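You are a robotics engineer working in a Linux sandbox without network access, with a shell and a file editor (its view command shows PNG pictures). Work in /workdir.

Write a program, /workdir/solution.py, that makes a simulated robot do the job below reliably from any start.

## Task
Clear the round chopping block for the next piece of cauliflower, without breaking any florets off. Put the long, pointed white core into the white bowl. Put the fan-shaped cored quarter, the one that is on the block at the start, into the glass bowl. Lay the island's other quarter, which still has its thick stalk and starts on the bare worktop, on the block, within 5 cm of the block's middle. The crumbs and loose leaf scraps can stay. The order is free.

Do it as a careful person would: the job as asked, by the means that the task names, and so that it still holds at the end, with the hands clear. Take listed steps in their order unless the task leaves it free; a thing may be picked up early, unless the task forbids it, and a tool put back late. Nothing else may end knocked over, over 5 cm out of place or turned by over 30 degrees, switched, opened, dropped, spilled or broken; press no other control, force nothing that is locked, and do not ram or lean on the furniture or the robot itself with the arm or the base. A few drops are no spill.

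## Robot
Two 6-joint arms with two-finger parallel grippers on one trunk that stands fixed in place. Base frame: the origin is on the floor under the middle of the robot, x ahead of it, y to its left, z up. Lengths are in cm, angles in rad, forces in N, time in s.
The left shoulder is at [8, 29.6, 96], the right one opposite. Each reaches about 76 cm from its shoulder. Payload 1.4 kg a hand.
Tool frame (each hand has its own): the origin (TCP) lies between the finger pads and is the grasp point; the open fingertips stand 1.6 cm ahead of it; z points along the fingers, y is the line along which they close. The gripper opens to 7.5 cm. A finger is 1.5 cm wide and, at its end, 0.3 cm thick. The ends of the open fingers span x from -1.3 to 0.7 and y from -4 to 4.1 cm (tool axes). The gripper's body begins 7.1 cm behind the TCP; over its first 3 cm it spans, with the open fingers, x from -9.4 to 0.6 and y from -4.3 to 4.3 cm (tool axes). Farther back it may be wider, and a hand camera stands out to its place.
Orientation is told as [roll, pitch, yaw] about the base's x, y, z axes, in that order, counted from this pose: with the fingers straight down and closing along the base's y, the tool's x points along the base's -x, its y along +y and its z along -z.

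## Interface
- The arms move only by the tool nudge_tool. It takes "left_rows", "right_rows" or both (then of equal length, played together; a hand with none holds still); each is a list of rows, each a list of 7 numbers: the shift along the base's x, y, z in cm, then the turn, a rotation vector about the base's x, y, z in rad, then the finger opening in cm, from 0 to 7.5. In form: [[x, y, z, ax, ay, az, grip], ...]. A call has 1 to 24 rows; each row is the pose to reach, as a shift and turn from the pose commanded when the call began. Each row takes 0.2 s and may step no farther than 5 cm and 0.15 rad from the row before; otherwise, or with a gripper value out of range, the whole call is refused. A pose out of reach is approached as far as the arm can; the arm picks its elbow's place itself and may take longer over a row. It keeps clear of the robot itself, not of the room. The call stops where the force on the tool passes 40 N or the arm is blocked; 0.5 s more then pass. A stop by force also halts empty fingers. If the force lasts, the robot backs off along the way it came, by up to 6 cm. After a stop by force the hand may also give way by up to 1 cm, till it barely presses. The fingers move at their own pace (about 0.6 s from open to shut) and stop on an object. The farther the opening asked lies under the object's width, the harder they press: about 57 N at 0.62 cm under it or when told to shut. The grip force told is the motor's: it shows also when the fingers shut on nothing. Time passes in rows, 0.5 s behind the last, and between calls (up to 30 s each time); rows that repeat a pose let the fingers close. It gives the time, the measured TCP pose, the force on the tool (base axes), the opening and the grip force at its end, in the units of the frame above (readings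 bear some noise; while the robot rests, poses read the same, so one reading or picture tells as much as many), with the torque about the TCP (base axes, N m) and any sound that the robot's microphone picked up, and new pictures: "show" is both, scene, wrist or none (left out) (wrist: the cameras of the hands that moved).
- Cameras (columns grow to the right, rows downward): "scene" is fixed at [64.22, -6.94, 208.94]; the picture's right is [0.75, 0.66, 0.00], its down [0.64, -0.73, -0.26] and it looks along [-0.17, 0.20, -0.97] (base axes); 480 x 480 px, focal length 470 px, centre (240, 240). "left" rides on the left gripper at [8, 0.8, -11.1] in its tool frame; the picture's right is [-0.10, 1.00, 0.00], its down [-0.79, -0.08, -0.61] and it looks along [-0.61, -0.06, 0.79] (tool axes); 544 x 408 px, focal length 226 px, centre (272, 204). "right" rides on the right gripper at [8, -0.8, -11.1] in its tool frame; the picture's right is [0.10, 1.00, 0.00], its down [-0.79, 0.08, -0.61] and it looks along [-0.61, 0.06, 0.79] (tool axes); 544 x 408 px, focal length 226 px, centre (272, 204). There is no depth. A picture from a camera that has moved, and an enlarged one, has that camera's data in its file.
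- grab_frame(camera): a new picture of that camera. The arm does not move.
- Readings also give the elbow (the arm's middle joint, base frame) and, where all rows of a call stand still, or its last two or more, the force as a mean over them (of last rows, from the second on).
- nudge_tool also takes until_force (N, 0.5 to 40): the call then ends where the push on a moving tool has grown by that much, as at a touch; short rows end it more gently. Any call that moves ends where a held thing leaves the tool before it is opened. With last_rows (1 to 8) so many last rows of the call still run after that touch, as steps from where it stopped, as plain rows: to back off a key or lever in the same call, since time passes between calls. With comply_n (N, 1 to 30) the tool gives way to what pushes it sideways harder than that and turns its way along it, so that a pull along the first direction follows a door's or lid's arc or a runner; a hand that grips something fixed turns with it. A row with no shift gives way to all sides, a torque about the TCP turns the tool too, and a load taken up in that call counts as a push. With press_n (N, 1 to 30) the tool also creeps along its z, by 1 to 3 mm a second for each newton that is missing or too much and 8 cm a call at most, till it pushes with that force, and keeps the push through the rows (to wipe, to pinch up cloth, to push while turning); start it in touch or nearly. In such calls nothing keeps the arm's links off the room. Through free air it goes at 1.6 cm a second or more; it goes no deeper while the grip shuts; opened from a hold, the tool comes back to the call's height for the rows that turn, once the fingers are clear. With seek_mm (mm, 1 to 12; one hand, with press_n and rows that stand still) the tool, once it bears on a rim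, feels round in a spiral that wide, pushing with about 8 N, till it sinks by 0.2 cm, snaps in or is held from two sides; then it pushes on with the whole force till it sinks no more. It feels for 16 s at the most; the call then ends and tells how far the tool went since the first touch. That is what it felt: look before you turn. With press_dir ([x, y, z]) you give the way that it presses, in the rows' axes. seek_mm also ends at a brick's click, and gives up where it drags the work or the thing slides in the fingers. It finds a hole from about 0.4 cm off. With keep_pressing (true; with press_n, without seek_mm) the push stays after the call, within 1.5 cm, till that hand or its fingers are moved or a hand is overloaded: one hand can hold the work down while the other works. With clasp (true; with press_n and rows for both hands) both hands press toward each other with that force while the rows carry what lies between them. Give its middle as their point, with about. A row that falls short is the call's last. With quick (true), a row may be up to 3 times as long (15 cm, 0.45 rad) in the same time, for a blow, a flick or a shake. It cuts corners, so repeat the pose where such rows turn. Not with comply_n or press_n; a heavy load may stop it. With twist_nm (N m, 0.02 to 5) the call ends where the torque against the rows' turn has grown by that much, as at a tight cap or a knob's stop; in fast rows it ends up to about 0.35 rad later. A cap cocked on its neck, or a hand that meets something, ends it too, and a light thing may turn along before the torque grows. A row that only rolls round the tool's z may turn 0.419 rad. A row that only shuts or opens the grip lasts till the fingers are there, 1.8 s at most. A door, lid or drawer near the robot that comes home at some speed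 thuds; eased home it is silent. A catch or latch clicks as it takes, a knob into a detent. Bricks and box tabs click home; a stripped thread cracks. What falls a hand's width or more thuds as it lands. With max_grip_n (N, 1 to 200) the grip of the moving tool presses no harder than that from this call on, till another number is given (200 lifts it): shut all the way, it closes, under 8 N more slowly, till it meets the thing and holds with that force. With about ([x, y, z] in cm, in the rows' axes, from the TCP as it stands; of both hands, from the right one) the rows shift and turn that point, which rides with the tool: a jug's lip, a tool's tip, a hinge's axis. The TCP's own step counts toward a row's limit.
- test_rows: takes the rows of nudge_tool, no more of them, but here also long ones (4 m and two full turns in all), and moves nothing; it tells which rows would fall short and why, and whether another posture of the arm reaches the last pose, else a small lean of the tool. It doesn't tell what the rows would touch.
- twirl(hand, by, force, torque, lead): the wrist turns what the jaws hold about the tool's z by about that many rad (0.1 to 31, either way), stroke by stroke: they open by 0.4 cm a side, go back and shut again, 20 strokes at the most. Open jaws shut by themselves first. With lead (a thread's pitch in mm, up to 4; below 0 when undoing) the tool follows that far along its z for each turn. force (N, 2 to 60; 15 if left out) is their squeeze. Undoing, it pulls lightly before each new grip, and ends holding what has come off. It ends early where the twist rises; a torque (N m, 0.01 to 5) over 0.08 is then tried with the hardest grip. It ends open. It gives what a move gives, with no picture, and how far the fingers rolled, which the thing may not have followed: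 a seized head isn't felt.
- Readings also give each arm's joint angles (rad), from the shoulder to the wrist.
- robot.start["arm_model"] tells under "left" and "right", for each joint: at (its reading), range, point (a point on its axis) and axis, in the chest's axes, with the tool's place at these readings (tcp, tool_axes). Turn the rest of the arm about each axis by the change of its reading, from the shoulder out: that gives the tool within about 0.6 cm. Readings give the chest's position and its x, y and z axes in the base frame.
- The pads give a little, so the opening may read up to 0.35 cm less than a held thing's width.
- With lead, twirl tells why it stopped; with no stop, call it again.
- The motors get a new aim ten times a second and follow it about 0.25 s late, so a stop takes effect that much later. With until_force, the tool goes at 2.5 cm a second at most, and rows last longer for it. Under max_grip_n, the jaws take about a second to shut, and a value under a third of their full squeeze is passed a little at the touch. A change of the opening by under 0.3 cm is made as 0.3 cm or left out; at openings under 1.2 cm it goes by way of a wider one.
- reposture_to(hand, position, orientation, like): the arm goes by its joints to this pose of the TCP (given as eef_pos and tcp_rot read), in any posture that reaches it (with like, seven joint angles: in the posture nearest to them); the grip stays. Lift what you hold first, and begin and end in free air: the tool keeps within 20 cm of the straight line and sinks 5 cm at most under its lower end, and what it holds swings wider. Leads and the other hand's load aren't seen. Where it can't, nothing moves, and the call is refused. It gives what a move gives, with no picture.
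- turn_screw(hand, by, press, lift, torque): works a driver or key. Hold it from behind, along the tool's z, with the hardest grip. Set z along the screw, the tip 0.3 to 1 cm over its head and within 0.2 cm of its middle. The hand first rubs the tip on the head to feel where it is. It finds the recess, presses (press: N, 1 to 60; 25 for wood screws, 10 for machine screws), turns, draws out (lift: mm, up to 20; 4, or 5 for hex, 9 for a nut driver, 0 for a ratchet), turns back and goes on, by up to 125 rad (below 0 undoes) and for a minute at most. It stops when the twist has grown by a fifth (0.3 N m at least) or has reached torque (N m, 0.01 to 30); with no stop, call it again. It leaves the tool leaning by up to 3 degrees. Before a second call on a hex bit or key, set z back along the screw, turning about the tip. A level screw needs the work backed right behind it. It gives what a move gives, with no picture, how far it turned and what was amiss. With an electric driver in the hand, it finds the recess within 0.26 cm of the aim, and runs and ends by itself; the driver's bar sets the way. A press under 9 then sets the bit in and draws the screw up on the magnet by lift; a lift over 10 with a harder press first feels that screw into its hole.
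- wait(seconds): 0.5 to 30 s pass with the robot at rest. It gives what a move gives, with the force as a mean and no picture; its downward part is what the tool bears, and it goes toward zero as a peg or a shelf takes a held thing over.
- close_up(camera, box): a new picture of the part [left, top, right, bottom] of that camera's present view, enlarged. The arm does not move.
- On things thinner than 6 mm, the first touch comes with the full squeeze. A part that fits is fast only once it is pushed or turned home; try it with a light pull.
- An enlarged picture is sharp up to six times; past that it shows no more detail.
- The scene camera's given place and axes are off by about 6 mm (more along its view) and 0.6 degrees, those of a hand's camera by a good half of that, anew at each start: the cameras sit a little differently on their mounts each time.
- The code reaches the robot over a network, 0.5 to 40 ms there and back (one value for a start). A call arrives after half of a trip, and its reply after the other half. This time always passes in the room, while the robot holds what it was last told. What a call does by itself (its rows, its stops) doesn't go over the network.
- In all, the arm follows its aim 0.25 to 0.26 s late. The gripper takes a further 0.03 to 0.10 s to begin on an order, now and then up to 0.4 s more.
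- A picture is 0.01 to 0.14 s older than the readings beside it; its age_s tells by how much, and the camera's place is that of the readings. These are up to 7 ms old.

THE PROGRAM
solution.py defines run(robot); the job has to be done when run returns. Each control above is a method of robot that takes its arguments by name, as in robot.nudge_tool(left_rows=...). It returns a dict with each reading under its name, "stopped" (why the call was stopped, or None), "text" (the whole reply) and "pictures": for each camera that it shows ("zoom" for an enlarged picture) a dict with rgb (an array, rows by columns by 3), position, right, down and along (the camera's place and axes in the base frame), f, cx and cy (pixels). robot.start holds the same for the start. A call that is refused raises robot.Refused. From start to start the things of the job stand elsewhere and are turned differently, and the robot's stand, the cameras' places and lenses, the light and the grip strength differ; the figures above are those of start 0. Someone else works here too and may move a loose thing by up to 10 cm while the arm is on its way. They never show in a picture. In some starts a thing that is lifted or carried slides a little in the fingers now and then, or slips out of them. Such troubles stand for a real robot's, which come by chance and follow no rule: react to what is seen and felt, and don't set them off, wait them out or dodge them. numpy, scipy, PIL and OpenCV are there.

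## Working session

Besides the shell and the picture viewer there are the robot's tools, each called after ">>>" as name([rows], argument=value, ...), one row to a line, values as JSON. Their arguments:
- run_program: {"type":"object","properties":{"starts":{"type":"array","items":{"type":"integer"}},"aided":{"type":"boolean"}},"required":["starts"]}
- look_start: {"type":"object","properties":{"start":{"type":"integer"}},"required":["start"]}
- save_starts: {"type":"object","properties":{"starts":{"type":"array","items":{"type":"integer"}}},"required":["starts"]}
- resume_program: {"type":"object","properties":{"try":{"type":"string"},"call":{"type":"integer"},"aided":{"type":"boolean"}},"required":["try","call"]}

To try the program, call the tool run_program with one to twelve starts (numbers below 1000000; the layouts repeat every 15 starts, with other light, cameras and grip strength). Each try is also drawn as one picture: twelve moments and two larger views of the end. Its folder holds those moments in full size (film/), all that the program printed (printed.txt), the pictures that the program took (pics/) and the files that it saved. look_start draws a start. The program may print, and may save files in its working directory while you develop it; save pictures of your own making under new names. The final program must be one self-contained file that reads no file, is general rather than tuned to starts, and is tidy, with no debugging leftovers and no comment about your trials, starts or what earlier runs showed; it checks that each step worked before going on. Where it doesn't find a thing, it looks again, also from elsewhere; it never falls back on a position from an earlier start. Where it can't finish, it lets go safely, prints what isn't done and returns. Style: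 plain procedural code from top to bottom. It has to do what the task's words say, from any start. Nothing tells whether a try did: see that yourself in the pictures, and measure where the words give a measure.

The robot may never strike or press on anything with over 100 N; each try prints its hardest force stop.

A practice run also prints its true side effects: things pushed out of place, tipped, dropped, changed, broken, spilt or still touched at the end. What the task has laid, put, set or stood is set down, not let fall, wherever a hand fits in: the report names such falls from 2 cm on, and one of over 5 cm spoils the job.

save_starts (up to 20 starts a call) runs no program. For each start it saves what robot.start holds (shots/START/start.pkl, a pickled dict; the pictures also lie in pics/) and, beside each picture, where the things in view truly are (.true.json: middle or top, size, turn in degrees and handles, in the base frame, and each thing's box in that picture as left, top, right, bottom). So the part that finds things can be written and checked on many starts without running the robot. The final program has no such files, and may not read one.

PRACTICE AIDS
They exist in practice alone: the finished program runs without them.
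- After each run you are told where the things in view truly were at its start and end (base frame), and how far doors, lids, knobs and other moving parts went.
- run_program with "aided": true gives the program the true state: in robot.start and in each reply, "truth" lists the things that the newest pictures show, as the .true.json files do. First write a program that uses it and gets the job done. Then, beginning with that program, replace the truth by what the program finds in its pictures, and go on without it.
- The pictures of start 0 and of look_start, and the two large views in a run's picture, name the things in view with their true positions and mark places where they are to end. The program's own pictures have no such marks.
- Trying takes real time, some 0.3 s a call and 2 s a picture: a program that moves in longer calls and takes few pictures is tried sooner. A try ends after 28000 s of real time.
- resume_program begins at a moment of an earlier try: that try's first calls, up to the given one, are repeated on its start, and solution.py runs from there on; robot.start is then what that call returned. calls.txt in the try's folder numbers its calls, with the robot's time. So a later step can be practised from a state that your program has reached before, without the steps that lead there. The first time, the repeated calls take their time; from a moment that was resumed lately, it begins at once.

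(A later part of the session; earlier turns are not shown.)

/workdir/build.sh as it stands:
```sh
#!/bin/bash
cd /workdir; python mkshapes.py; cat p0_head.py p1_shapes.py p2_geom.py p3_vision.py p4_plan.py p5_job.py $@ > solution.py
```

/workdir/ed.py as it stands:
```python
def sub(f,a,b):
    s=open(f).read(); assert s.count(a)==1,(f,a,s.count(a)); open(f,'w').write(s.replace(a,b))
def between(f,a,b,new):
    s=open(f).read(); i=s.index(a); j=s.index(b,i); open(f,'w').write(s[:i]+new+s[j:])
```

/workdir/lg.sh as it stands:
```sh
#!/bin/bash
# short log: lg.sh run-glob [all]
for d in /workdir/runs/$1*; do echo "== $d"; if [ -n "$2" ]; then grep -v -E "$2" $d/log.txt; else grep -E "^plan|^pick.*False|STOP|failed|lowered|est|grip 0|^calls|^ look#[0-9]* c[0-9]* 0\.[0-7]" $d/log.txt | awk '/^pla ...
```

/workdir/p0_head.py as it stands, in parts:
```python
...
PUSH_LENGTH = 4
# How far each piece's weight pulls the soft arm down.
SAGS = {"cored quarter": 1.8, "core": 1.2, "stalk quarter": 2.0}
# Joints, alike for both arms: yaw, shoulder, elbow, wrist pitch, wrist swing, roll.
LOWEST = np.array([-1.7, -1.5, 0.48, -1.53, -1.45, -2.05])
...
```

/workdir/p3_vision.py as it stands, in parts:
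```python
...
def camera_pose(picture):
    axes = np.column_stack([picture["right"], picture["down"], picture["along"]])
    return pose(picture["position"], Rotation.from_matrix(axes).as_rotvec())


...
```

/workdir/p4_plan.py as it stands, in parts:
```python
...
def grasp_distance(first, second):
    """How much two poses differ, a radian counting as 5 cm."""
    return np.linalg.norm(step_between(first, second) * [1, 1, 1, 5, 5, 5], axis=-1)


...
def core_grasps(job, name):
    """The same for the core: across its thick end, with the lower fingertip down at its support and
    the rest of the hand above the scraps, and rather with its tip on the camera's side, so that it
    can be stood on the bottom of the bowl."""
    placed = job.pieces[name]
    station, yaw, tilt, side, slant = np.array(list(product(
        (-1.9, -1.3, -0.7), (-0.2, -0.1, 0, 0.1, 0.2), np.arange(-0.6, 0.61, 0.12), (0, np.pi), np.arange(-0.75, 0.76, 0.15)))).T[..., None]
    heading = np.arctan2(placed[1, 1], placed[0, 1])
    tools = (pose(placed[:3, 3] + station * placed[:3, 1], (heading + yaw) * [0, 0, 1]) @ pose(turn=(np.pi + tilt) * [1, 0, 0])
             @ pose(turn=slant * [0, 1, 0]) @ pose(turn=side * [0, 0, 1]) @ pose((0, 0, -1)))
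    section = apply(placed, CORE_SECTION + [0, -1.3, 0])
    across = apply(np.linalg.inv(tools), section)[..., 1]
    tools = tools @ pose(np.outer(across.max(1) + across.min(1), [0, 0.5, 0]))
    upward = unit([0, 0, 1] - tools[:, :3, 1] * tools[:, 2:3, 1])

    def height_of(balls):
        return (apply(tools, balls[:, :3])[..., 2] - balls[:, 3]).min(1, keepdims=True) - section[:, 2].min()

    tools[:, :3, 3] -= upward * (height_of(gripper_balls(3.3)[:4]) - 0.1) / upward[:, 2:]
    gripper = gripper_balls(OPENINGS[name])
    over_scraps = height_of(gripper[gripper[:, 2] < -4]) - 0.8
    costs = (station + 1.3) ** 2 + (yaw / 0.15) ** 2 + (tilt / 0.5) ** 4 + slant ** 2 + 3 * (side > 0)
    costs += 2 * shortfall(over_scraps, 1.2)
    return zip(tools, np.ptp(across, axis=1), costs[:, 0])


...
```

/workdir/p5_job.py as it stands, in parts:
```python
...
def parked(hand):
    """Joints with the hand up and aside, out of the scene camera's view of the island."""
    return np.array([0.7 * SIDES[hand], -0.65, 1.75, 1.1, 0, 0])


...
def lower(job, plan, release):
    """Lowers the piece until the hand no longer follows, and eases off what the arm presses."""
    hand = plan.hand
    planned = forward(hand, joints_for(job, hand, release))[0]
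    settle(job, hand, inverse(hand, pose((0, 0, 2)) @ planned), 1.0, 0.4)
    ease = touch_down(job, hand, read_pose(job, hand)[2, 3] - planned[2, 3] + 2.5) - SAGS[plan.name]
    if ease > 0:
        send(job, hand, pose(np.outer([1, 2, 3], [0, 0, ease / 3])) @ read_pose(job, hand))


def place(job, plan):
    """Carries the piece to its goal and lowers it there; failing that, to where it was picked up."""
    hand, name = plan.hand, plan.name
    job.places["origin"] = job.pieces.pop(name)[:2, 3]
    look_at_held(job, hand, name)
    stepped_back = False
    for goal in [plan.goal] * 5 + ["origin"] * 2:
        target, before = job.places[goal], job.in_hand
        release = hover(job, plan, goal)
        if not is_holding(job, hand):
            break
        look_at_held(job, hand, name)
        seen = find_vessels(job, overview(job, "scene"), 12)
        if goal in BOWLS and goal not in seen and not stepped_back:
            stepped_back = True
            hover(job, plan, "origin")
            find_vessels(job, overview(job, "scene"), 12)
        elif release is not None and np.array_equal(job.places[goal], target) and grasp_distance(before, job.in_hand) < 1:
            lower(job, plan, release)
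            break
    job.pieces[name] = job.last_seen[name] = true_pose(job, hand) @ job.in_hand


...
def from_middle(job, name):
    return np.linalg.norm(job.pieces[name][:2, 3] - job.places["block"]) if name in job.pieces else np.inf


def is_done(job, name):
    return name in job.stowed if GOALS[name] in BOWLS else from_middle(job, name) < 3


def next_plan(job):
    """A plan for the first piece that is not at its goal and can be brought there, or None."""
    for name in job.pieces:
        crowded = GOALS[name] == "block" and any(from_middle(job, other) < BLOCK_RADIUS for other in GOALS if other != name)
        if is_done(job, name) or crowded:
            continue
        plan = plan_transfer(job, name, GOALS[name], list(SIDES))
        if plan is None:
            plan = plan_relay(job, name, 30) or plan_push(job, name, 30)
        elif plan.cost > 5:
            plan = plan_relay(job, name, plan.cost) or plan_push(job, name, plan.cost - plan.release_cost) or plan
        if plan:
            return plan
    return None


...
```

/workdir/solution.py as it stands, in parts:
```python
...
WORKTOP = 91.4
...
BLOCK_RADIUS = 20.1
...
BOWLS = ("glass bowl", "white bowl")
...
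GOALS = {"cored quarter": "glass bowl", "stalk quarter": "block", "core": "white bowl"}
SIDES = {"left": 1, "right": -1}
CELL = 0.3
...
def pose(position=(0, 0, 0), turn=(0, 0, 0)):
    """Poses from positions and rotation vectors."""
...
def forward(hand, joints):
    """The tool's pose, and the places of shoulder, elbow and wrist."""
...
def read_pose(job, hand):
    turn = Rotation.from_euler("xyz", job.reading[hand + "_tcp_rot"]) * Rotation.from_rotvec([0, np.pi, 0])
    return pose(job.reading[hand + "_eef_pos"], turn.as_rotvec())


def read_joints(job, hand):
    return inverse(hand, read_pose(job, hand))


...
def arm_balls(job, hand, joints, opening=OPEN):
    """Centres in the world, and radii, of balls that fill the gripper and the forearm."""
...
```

```bash
cd /workdir && ./lg.sh 037_start155 'look|fingers' | cut -c1-140; ./lg.sh 037_start160 'fingers|vessels' | sed -n '/^plan core /,/plan stalk/p' | cut -c1-140
```

```text
== /workdir/runs/037_start155
MODE 5 move
 vessels c3 scene block [59.8 -0.8] 2.1 glass [ 45.4 -52.1] 2.9 white [ 69.7 -32.9] 2.0
 match#2 cored quarter 1 0.99 [ 56.3 -14.8 102.8] tilt 0 T[55.4, -13.2, 105.4] y90 t0
 match#3 stalk quarter 1 0.99 [ 40. -21.8 94.8] tilt 0 T[40.0, -21.1, 98.4] y-90 t0
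 match#4 core 1 0.91 [ 56.3 2.2 100.7] tilt 0 T[56.2, 4.8, 102.0] y90 t0
survey c6 ['cored quarter', 'stalk quarter', 'core'] set()
plan cored quarter right 2.9/2.4 g[-13 -37 14] z[ 0.69 0.56 -0.45] y[0.19 0.47 0.87] rel z 97.6 tilt 36
EVENT belief cored quarter [ 4.5 -5.7]
 vessels c8 scene block [59.8 -0.8] 2.1 glass [ 45.4 -52.1] 2.2 white [ 69.7 -32.9] 2.0
 match#5 cored quarter 1 0.54 [ 57.2 -15.7 102.8] tilt 1 T[55.4, -13.2, 105.4] y90 t0
plan cored quarter right 1.8/2.5 g[-13 -37 14] z[ 0.87 0.32 -0.38] y[0.26 0.37 0.89] rel z 97.6 tilt 37
pick c13 False
 grip 7.5 c14 w7.51 F0.1 dz 106.4
 vessels c18 scene block [59.8 -0.8] 2.1 glass [ 45.4 -52.1] 2.9 white [ 73.6 -38.6] 1.9
 match#8 cored quarter 1 0.99 [ 56.3 -14.8 102.8] tilt 1 T[55.4, -13.2, 105.4] y90 t0
 match#9 stalk quarter 1 1.00 [ 40. -21.8 94.8] tilt 0 T[40.0, -21.1, 98.4] y-90 t0
 match#10 core 1 0.91 [ 56.3 2.2 100.7] tilt 0 T[56.2, 4.8, 102.0] y90 t0
survey c21 ['cored quarter', 'stalk quarter', 'core'] set()
plan cored quarter right 2.9/2.4 g[-13 -37 14] z[ 0.69 0.56 -0.45] y[0.18 0.47 0.86] rel z 97.6 tilt 35
 vessels c23 scene block [59.8 -0.8] 2.1 glass [ 45.4 -52.1] 2.7 white [ 73.6 -38.6] 1.9
 match#11 cored quarter 1 0.99 [ 56.3 -14.8 102.8] tilt 1 T[55.4, -13.2, 105.4] y90 t0
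plan cored quarter right 1.4/2.4 g[-13 -37 14] z[ 0.7 0.56 -0.45] y[0.18 0.47 0.87] rel z 97.6 tilt 35
EVENT late belief cored quarter [2.4 0.6]
 grip 0 c44 w6.73 F25.2 dz 0.0
pick c47 True
EVENT belief glass bowl [-4.6 -3.3]
 vessels c53 scene block [59.8 -0.8] 2.1 glass [ 45.4 -52.1] 2.3 white [ 73.6 -38.6] 1.9
 vessels c57 scene block [59.8 -0.8] 2.2 glass [ 45.4 -52.1] 2.3 white [ 73.6 -38.6] 1.9
 lowered c65 off [ 0.1 -0.4 -0.3] com [ 46.1 -52.5 97.2] F [-1.4, -1.4, 0.1]
 est [ 47.1 -49.6 99. ] T[46.7, -50.2, 99.1] y57 t34
placed c66 [ 46.1 -52.5 97.2]
 grip 7.5 c67 w7.51 F0.3 dz -0.0
 vessels c73 scene block [59.8 -0.8] 2.2 glass [ 45.4 -52.1] 2.8 white [ 73.6 -38.6] 1.9
 match#21 stalk quarter 1 0.99 [ 40. -21.8 94.8] tilt 0 T[40.0, -21.1, 98.4] y-90 t0
 match#22 core 1 0.91 [ 56.3 2.2 100.7] tilt 0 T[56.2, 4.8, 102.0] y90 t0
survey c75 ['cored quarter', 'stalk quarter', 'core'] {'cored quarter'}
plan core right 4.5/2.1 g[-10 -17 10] z[ 0.41 0.34 -0.85] y[0.88 0.09 0.46] rel z 99.2 tilt 75
EVENT belief core [-2.6 -6.8]
 vessels c77 scene block [59.8 -0.8] 1.9 glass [ 45.4 -52.1] 2.8 white [ 73.6 -38.6] 1.9
 match#23 core 1 0.95 [ 56.3 2.1 100.8] tilt 1 T[56.2, 4.8, 102.0] y90 t0
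plan core right 3.0/2.1 g[-10 -17 9] z[ 0.41 0.34 -0.85] y[0.88 0.09 0.46] rel z 99.2 tilt 75
 vessels c81 scene block [59.8 -0.8] 2.0 glass [ 45.4 -52.1] 2.8 white [ 73.6 -38.6] 1.9
 match#25 core 1 0.88 [ 56.3 2.2 100.8] tilt 1 T[56.2, 4.8, 102.0] y90 t0
plan core right 3.0/2.1 g[-10 -17 9] z[ 0.41 0.34 -0.85] y[0.88 0.09 0.46] rel z 99.2 tilt 75
 touched c99 lag 2.5 over plan [0.32 0.2 0.35] F [6.0, 2.3, 4.6]
 grip 0 c100 w3.51 F24.3 dz 0.0
pick c102 True
EVENT belief white bowl [-1.3 -2.8]
 vessels c108 scene block [59.8 -0.8] 2.1 glass [ 45.4 -52.1] 2.6 white [ 73.6 -38.6] 1.6
 vessels c111 scene block [59.8 -0.8] 2.1 glass [ 45.4 -52.1] 2.8 white [ 73.6 -38.6] 1.7
 lowered c121 off [-0.1 0. -1. ] com [ 73.7 -38.4 98.2] F [-6.3, 0.2, -1.8]
 est [ 72.8 -36.4 96.8] T[73.3, -36.6, 97.6] y65 t86
placed c122 [ 73.7 -38.4 98.2]
 grip 6.0 c123 w5.97 F0.1 dz -0.2
 vessels c128 scene block [59.8 -0.8] 2.1 glass [ 45.4 -52.1] 2.8 white [ 73.6 -38.6] 1.9
 match#31 stalk quarter 1 1.00 [ 40. -21.8 94.8] tilt 0 T[40.0, -21.1, 98.4] y-90 t0
survey c129 ['cored quarter', 'stalk quarter', 'core'] {'cored quarter', 'core'}
plan stalk quarter right 2.1/1.3 g[ 1 -23 16] z[ 0.49 0.5 -0.72] y[0.37 0.62 0.69] rel z 102.6 tilt 2
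EVENT belief stalk quarter [-7.4 -0.7]
 vessels c131 scene block [59.8 -0.8] 2.1 glass [ 45.4 -52.1] 2.8 white [ 73.6 -38.6] 1.9
 match#32 stalk quarter 1 1.00 [ 40. -21.8 94.8] tilt 0 T[40.0, -21.1, 98.4] y-90 t0
plan stalk quarter right 0.6/1.4 g[ 2 -25 18] z[ 0.64 0.36 -0.68] y[0.38 0.62 0.68] rel z 102.6 tilt 2
 vessels c135 scene block [59.8 -0.8] 2.1 glass [ 45.4 -52.1] 2.8 white [ 73.6 -38.6] 1.9
 match#34 stalk quarter 1 0.97 [ 40. -21.8 94.8] tilt 1 T[40.0, -21.1, 98.4] y-90 t0
plan stalk quarter right 0.6/1.3 g[ 1 -23 16] z[ 0.49 0.5 -0.72] y[0.38 0.62 0.69] rel z 102.6 tilt 1
 grip 0 c155 w7.16 F25.3 dz 0.0
pick c157 True
 vessels c164 scene block [59.8 -0.8] 1.9 glass [ 45.4 -52.1] 2.8 white [ 73.6 -38.6] 1.9
 lowered c173 off [ 0.7 0.5 -0.3] com [ 60.5 -0.2 102.4] F [-2.5, -1.9, -2.7]
 est [ 60.2 0.4 106. ] T[59.4, 1.5, 106.3] y-131 t5
placed c174 [ 60.5 -0.2 102.4]
 grip 7.5 c175 w7.51 F0.0 dz -0.0
 vessels c181 scene block [59.8 -0.8] 2.1 glass [ 45.4 -52.1] 2.8 white [ 73.6 -38.6] 1.9
 match#43 stalk quarter 1 1.00 [ 59.8 0.8 102.6] tilt 2 T[59.6, 1.7, 106.2] y-132 t3
survey c182 ['cored quarter', 'stalk quarter', 'core'] {'cored quarter', 'core'}
calls 182
plan core left 2.8/2.1 g[ -9 -16 8] z[ 0.34 0.29 -0.89] y[ 0.94 -0.01 0.35] rel z 99.2 tilt 73
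EVENT belief core [-0.1 -3.9]
 match#18 core 1 0.96 [ 56.9 43.3 100.7] tilt 0 T[56.2, 44.8, 102.0] y90 t0
 look#19 c61 0.98/1 step [ 0.2 0.2 -0.2] 1d miss [ -3.82 -0.37 -11.99] [-2. 0. -3.] w7.5 lag [0.2 0.2 0.1] T[56.2, 44.8, 102.0] y90 t0
plan core left 1.3/2.1 g[ -9 -16 8] z[ 0.34 0.29 -0.89] y[ 0.94 -0.01 0.35] rel z 99.2 tilt 72
 match#20 core 1 0.91 [ 56.9 43.4 100.7] tilt 0 T[56.2, 44.8, 102.0] y90 t0
 look#21 c65 1.00/1 step [-0.1 -0.3 -0.2] 1d miss [ -0.35 -0.11 -10.72] [-1. 1. -0.] w7.5 lag [0.1 0. 0.4] T[56.2, 44.8, 102.0] y90 t0
plan core left 1.3/2.1 g[ -9 -16 8] z[ 0.34 0.29 -0.89] y[ 0.94 -0.01 0.35] rel z 99.2 tilt 72
 look#22 c69 0.95/1 step [0. 0.1 0.1] 0d miss [ 0.28 0.13 -6.72] [ 0. -0. 0.] w6.0 lag [-0.3 -0.1 0.7] T[56.2, 44.8, 102.0] y90 t0
 look#23 c73 1.00/1 step [-0.1 -0.2 -0. ] 0d miss [ 0.03 0.23 -4.03] [ 0. -1. 0.] w6.0 lag [-0. -0.2 -0.3] T[56.2, 44.8, 102.0] y90 t0
 look#24 c77 0.96/1 step [0. 0. 0.1] 0d miss [ 0.27 0.28 -2.32] [ 0. -0. 0.] w6.0 lag [-0.3 -0.2 0.4] T[56.2, 44.8, 102.0] y90 t0
 look#25 c79 0.98/1 step [-0.1 -0.1 0. ] 0d miss [ 0.13 0.37 -1.01] [-0. -0. 0.] w6.0 lag [-0.1 0.2 -0.7] T[56.2, 44.8, 102.0] y90 t0
 touched c83 lag 2.3 over plan [0.34 0.2 0.25] F [3.7, -1.5, 8.2]
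 grip 0 c84 w3.34 F24.4 dz 0.0
pick c87 True
EVENT belief white bowl [-3. 9.2]
 lowered c105 off [ 0.1 -0.1 -0.4] com [70.2 8.3 98.8] F [-10.6, 3.9, -2.8]
 est [68.7 9.4 97.5] T[68.8, 9.5, 97.8] y95 t74
placed c106 [70.2 8.3 98.8]
 grip 6.0 c107 w5.98 F0.0 dz 0.0
 match#26 stalk quarter 1 0.99 [40.4 19.5 94.8] tilt 1 T[40.0, 18.9, 98.4] y-90 t0
survey c115 ['cored quarter', 'stalk quarter', 'core'] {'core', 'cored quarter'}
plan stalk quarter left 2.5/1.6 g[ 2 -32 25] z[ 0.92 -0.18 -0.34] y[0.37 0.61 0.7 ] rel z 102.6 tilt 2
```

```bash
cd /workdir && for d in runs/02[5-9]* runs/03*; do [ -f $d/log.txt ] && awk -v d=$(basename $d) '/^plan core /{c=1;p=$0} /^plan (cored|stalk)/{c=0} c&&/lowered/{l=$0} c&&/  est/{sub(/.*rel z/,"",p); sub(/.*off/,"",l); sub(/ F .*/,"",l); print d,p,"|",l,"|",$0}' $d/log.txt; done | sed -E 's/ +/ /g; s/_start/\//' | cut -c1-140
```

```text
025/104 93.7 tilt 9 | [ 1.2 -0.7 -1.1] com [37.2 2.8 92.6] | est [37.3 3.8 93.6] T[37.1, 3.5, 94.2] y120 t2
025/119 93.7 tilt 8 | [ 1.1 -1. -0.9] com [38.9 1. 92.8] | est [37.5 2.6 93.8] T[37.5, 2.5, 94.3] y119 t1
026/134 101.6 tilt 8 | [ 0.4 -0.3 -1.2] com [ 55. -3.2 100.4] | est [ 53.9 -0.9 101.4] T[54.3, -0.9, 102.1] y109 t4
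026/134 98.9 tilt 57 | [ 0.7 0.1 -0.8] com [ 71.3 -22.5 98.2] | est [ 69.2 -20.9 97.4] T[69.5, -21.0, 97.5] y112 t68
026/149 101.6 tilt 8 | [ 0.6 -0.2 -0.8] com [ 55.1 -1.4 100.7] | est [ 55. -1.2 101.7] T[54.8, -0.5, 102.1] y114 t2
026/149 98.6 tilt 51 | [0. 0.1 0.8] com [ 54.7 -0.4 102.9] | est [ 54.2 -0.4 103.7] T[55.0, -0.5, 102.9] y105 t28
026/149 98.7 tilt 53 | [ 0.6 0.1 -0.2] com [ 69.6 -20.7 98.6] | est [ 68.5 -21.3 97.9] T[69.1, -22.0, 97.8] y124 t62
031/150 99.5 tilt 100 | [ 0.2 0.1 -1.8] com [75.8 12.1 97.7] | est [74.1 13. 95.8] T[74.7, 13.6, 96.8] y-2 t105
031/153 99.3 tilt 74 | [ 0.5 0. -0.3] com [71. 7.7 99. ] | est [69.6 9.1 97.7] T[69.7, 9.1, 97.6] y84 t79
031/154 99.4 tilt 80 | [ 0.2 0. -1.4] com [70.9 8.4 97.9] | est [68.8 9.2 96.9] T[68.9, 9.3, 97.8] y109 t69
031/155 98.9 tilt 71 | [ 0.3 0.1 -1.8] com [ 70. -32.8 97.1] | est [ 69.1 -30.6 95.9] T[69.3, -30.8, 97.2] y81 t78
031/156 99.8 tilt 89 | [ 0.3 -0.2 -1.4] com [71.9 -6.3 98.4] | est [70.5 -4.4 96.7] T[71.0, -4.2, 97.5] y-5 t94
031/160 99.2 tilt 73 | [-0.1 0. -0.5] com [70.1 8.4 98.8] | est [68.6 9.4 97.5] T[68.7, 9.5, 97.7] y95 t75
031/164 101.6 tilt 9 | [-0.1 0.1 -1. ] com [ 54.5 -3.6 100.7] | est [ 53.4 -0.7 101.7] T[53.8, -1.2, 102.0] y109 t4
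031/164 98.9 tilt 59 | [0. 0. 0.1] com [ 70.5 -23.3 99. ] | est [ 68.4 -21. 98.2] T[68.5, -21.3, 97.6] y126 t67
031/171 100.7 tilt 78 | [ 0.2 -0.1 -1.2] com [71.7 -4.9 99.6] | est [69.8 -4.2 98.3] T[70.3, -3.8, 98.7] y160 t79
035/151 99.3 tilt 76 | [-0. -0.1 0.9] com [ 70.2 7.7 100.3] | est [69. 8.7 98.9] T[67.8, 7.2, 97.5] y82 t81
035/157 98.5 tilt 47 | [ 0.7 -0.1 -0.1] com [72.1 6.4 98.5] | est [68.7 8.1 98.6] T[68.1, 8.0, 97.9] y165 t37
035/158 98.8 tilt 56 | [ 0.2 0.1 -0.9] com [71. 7. 97.9] | est [68.5 8.5 97.5] T[68.7, 8.1, 97.8] y175 t51
037/152 99.0 tilt 58 | [ 0. 0.1 -1.9] com [71.3 7.8 97.1] | est [68.6 9.5 96.4] T[67.4, 6.9, 97.9] y130 t57
037/155 99.2 tilt 75 | [-0.1 0. -1. ] com [ 73.7 -38.4 98.2] | est [ 72.8 -36.4 96.8] T[73.3, -36.6, 97.6] y65 t86
037/157 99.3 tilt 64 | [ 0.6 -0. -1.2] com [72.2 7.1 98.2] | est [69.2 9. 97.2] T[70.2, 9.3, 97.8] y108 t69
037/160 99.2 tilt 72 | [ 0.1 -0.1 -0.4] com [70.2 8.3 98.8] | est [68.7 9.4 97.5] T[68.8, 9.5, 97.8] y95 t74
```

```bash
cd /workdir && python - <<'E'
from ed import sub
sub('p0_head.py','''# How far each piece's weight pulls the soft arm down.
SAGS = {"cored quarter": 1.8, "core": 1.2, "stalk quarter": 2.0}
''','''# The soft arm lags this far behind its command when a thing rests firmly on its support.
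RESTING_LAG = 1.8
''')
sub('p5_job.py','- SAGS[plan.name]','- RESTING_LAG')
E
./build.sh; awk 'length>120{print FILENAME":"FNR": "$0}' p0_head.py p2_geom.py p3_vision.py p4_plan.py p5_job.py grasps.txt; awk 'length>120' p1_shapes.py | wc -l; python - <<'E'
import ast,re
src=open('/workdir/solution.py').read(); t=ast.parse(src)
names=[n.name for n in t.body if isinstance(n,ast.FunctionDef)]+[x.id for n in t.body if isinstance(n,ast.Assign) for tt in n.targets for x in ast.walk(tt) if isinstance(x,ast.Name)]
print('unused',[n for n in names if len(re.findall(r'\b'+n+r'\b',src))<2])
for f in ast.walk(t):
    if isinstance(f,ast.FunctionDef):
        st={x.id for x in ast.walk(f) if isinstance(x,ast.Name) and isinstance(x.ctx,ast.Store)}|{a.arg for a in f.args.args}
        ld={x.id for x in ast.walk(f) if isinstance(x,ast.Name) and isinstance(x.ctx,ast.Load)}
        if st-ld-{'_'}: print(f.name,st-ld-{'_'})
E
sed -n 60,75p solution.py | cut -c1-140; wc solution.py
```

```text
p3_vision.py:71:     steps = np.concatenate([np.tile(np.eye(3), (len(points), 1, 1)), np.cross(np.eye(3), (points - centre)[:, None])], 1)
p3_vision.py:117:     balls = [np.column_stack(arm_balls(job, hand, read_joints(job, hand), job.reading[hand + "_width"])) for hand in SIDES]
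p3_vision.py:239:     x, y = np.meshgrid(np.arange(22 - margin, 100 + margin, CELL), np.arange(-80 - margin, 80 + margin, CELL), indexing="ij")
p3_vision.py:384:         spots.sort(key=lambda spot: abs(np.linalg.norm(spot[:2] - job.places["block"]) - 28 * (name == "stalk quarter")))
p4_plan.py:26:     gaps = np.minimum(np.maximum(job.edge - centres[..., 0], height - WORKTOP), np.maximum(centres[..., 0] - 12, height - 100))
p4_plan.py:80:         (-1.9, -1.3, -0.7), (-0.2, -0.1, 0, 0.1, 0.2), np.arange(-0.6, 0.61, 0.12), (0, np.pi), np.arange(-0.75, 0.76, 0.15)))).T[..., None]
p4_plan.py:82:     tools = (pose(placed[:3, 3] + station * placed[:3, 1], (heading + yaw) * [0, 0, 1]) @ pose(turn=(np.pi + tilt) * [1, 0, 0])
p5_job.py:236:         elif release is not None and np.array_equal(job.places[goal], target) and grasp_distance(before, job.in_hand) < 1:
p5_job.py:295:     job.mounts = {hand: np.linalg.inv(read_pose(job, hand)) @ camera_pose(robot.start["pictures"][hand]) for hand in SIDES}
p5_job.py:333:         crowded = GOALS[name] == "block" and any(from_middle(job, other) < BLOCK_RADIUS for other in GOALS if other != name)
0
unused ['run']
        -41,-21,-16 -52,17,-16 -13,44,-16 28,-36,-15 43,-32,-15 33,-31,-15 46,-29,-15 -18,39,-15
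        -13,-50,-14 -40,-32,-14 56,-2,-14 52,36,-14 39,40,-14 46,42,-14 35,44,-14 42,45,-14
        36,-39,-13 -53,-12,-13 54,22,-13 -58,-2,-12 -17,-53,-10 -21,-49,-10 4,-48,-10 10,-47,-10
        15,-47,-10 -46,-19,-10 56,-3,-10 45,47,-10 8,54,-10 -6,-53,-9 23,-45,-9 45,-36,-9 -20,44,-9
        33,48,-8 -1,54,-8 -12,-56,-7 56,-26,-7 29,50,-7 38,50,-7 5,-54,-6 -17,-53,-5 -17,47,-5
        -1,-53,-4 38,-47,-4 -36,40,-4 -26,-40,-3 39,49,-3 18,55,-3 52,-29,-2 -64,16,-2 -56,27,-2
        32,48,-2 28,-58,-1 -19,44,-1 28,51,-1 9,-64,1 -46,-10,1 -65,17,2 31,54,2 -3,-57,3 -54,32,3
        33,50,3 13,58,3 31,45,6 42,-49,8 24,61,8 -63,25,9 -19,45,9 -7,-54,10 -27,47,10 39,-56,11
        34,3,11 -6,55,11 9,-72,12 19,-69,12 42,-51,12 -47,37,13 -41,42,13 -25,-26,14 39,-58,15
        -62,24,15 -61,29,15 38,-53,17 -15,47,17 -13,51,19 31,-68,22 21,17,22 9,57,22 27,-32,25
        -14,46,25 31,-52,26 10,54,26 -40,5,28 -8,51,28 1,55,28 -57,29,29 -55,34,29 23,-69,30
        18,-5,30 13,12,30 -17,46,32 4,8,33 -6,-34,34 -38,41,34 20,-66,35 21,-55,35 -16,26,35
        -27,37,36 14,-39,37 -4,-31,38 1,-29,38 -21,-11,38 -40,40,38 1,-39,39 -12,-21,39 -16,-8,39
        -38,18,41 -51,33,41""",
    "core": """
        16,-40,-15 -10,-1,-15 6,63,-15 -14,-40,-14 -19,-32,-14 6,-14,-14 -17,-7,-14 0,12,-14
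 1341  8721 69576 solution.py
```

```bash
cd /workdir && python - <<'E'
from ed import sub
sub('p3_vision.py','''    steps = np.concatenate([np.tile(np.eye(3), (len(points), 1, 1)), np.cross(np.eye(3), (points - centre)[:, None])], 1)
''','''    shifts, turns = np.tile(np.eye(3), (len(points), 1, 1)), np.cross(np.eye(3), (points - centre)[:, None])
    steps = np.concatenate([shifts, turns], 1)
''')
sub('p3_vision.py','''    balls = [np.column_stack(arm_balls(job, hand, read_joints(job, hand), job.reading[hand + "_width"])) for hand in SIDES]
''','''    balls = [np.column_stack(arm_balls(job, hand, read_joints(job, hand), job.reading[hand + "_width"]))
             for hand in SIDES]
''')
sub('p3_vision.py','''    x, y = np.meshgrid(np.arange(22 - margin, 100 + margin, CELL), np.arange(-80 - margin, 80 + margin, CELL), indexing="ij")
''','''    x, y = np.mgrid[22 - margin:100 + margin:CELL, -80 - margin:80 + margin:CELL]
''')
sub('p3_vision.py','''        spots.sort(key=lambda spot: abs(np.linalg.norm(spot[:2] - job.places["block"]) - 28 * (name == "stalk quarter")))
''','''        usual = BLOCK_RADIUS + 8 if name == "stalk quarter" else 0
        spots.sort(key=lambda spot: abs(np.linalg.norm(spot[:2] - job.places["block"]) - usual))
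''')
sub('p4_plan.py','''    gaps = np.minimum(np.maximum(job.edge - centres[..., 0], height - WORKTOP), np.maximum(centres[..., 0] - 12, height - 100))
''','''    to_island = np.maximum(job.edge - centres[..., 0], height - WORKTOP)
    to_trunk = np.maximum(centres[..., 0] - 12, height - 100)
    gaps = np.minimum(to_island, to_trunk)
''')
sub('p4_plan.py','''    station, yaw, tilt, side, slant = np.array(list(product(
        (-1.9, -1.3, -0.7), (-0.2, -0.1, 0, 0.1, 0.2), np.arange(-0.6, 0.61, 0.12), (0, np.pi), np.arange(-0.75, 0.76, 0.15)))).T[..., None]
''','''    choices = product((-1.9, -1.3, -0.7), np.linspace(-0.2, 0.2, 5), np.linspace(-0.6, 0.6, 11), (0, np.pi),
                      np.linspace(-0.75, 0.75, 11))
    station, yaw, tilt, side, slant = np.array(list(choices)).T[..., None]
''')
sub('p4_plan.py','''    tools = (pose(placed[:3, 3] + station * placed[:3, 1], (heading + yaw) * [0, 0, 1]) @ pose(turn=(np.pi + tilt) * [1, 0, 0])
             @ pose(turn=slant * [0, 1, 0]) @ pose(turn=side * [0, 0, 1]) @ pose((0, 0, -1)))
''','''    tools = (pose(placed[:3, 3] + station * placed[:3, 1], (heading + yaw) * [0, 0, 1])
             @ pose(turn=(np.pi + tilt) * [1, 0, 0]) @ pose(turn=slant * [0, 1, 0]) @ pose((0, 0, -1), side * [0, 0, 1]))
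''')
sub('p5_job.py','''        if goal in BOWLS and goal not in seen and not stepped_back:''','''        unchanged = np.array_equal(job.places[goal], target) and grasp_distance(before, job.in_hand) < 1
        if goal in BOWLS and goal not in seen and not stepped_back:''')
sub('p5_job.py','''        elif release is not None and np.array_equal(job.places[goal], target) and grasp_distance(before, job.in_hand) < 1:''','''        elif release is not None and unchanged:''')
sub('p5_job.py','''    job.mounts = {hand: np.linalg.inv(read_pose(job, hand)) @ camera_pose(robot.start["pictures"][hand]) for hand in SIDES}
''','''    job.mounts = {hand: np.linalg.inv(read_pose(job, hand)) @ camera_pose(robot.start["pictures"][hand])
                  for hand in SIDES}
''')
sub('p5_job.py','''    for name in job.pieces:
        crowded = GOALS[name] == "block" and any(from_middle(job, other) < BLOCK_RADIUS for other in GOALS if other != name)
        if is_done(job, name) or crowded:
            continue
''','''    cleared = all(from_middle(job, name) > BLOCK_RADIUS for name, goal in GOALS.items() if goal in BOWLS)
    for name in job.pieces:
        if is_done(job, name) or GOALS[name] == "block" and not cleared:
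            continue
''')
E
./build.sh; awk 'length>120{print FNR": "$0}' solution.py; python - <<'E'
import sys; sys.path.insert(0,'/workdir')
import numpy as np, solution as S
for q in (S.parked('left'),[-.4,-0.25,1.35,1.45,0,0]): print(S.forward('left',np.array(q))[0][:3,3])
a=np.mgrid[22-3.3:100+3.3:0.3,-80-3.3:80+3.3:0.3]; print(a.shape, len(np.arange(22-3.3,103.3,.3)))
E
```

```text
783:              @ pose(turn=(np.pi + tilt) * [1, 0, 0]) @ pose(turn=slant * [0, 1, 0]) @ pose((0, 0, -1), side * [0, 0, 1]))
[ 22.81311013  44.1614873  115.77256678]
[ 28.41452172  20.52329221 115.63189812]
(2, 282, 556) 282
```

```bash
cd /workdir && python - <<'E'
from ed import sub
sub('p4_plan.py','''             @ pose(turn=(np.pi + tilt) * [1, 0, 0]) @ pose(turn=slant * [0, 1, 0]) @ pose((0, 0, -1), side * [0, 0, 1]))
''','''             @ pose(turn=(np.pi + tilt) * [1, 0, 0]) @ pose(turn=slant * [0, 1, 0])
             @ pose((0, 0, -1), side * [0, 0, 1]))
''')
E
./build.sh; awk 'length>120' solution.py | wc -l; grep -n -E "open\(|pickle|DEBUG|EXPERIMENT|truth" solution.py; python t55.py 0 2; cp solution.py tmp/solution_038.py
```

```text
0
0 L12 stalk q [ 3. -8.]: cored>glass l 2.9, core>white l 2.9, stalk>push l 4.6, stalk>push l 3.8, stalk>push l 3.8, stalk>push l 3.8,  NOT DONE
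1 L7 cored q [-4.  4.]: cored>glass l 2.8, core>white l 2.9, stalk>block l 2.1, 
```

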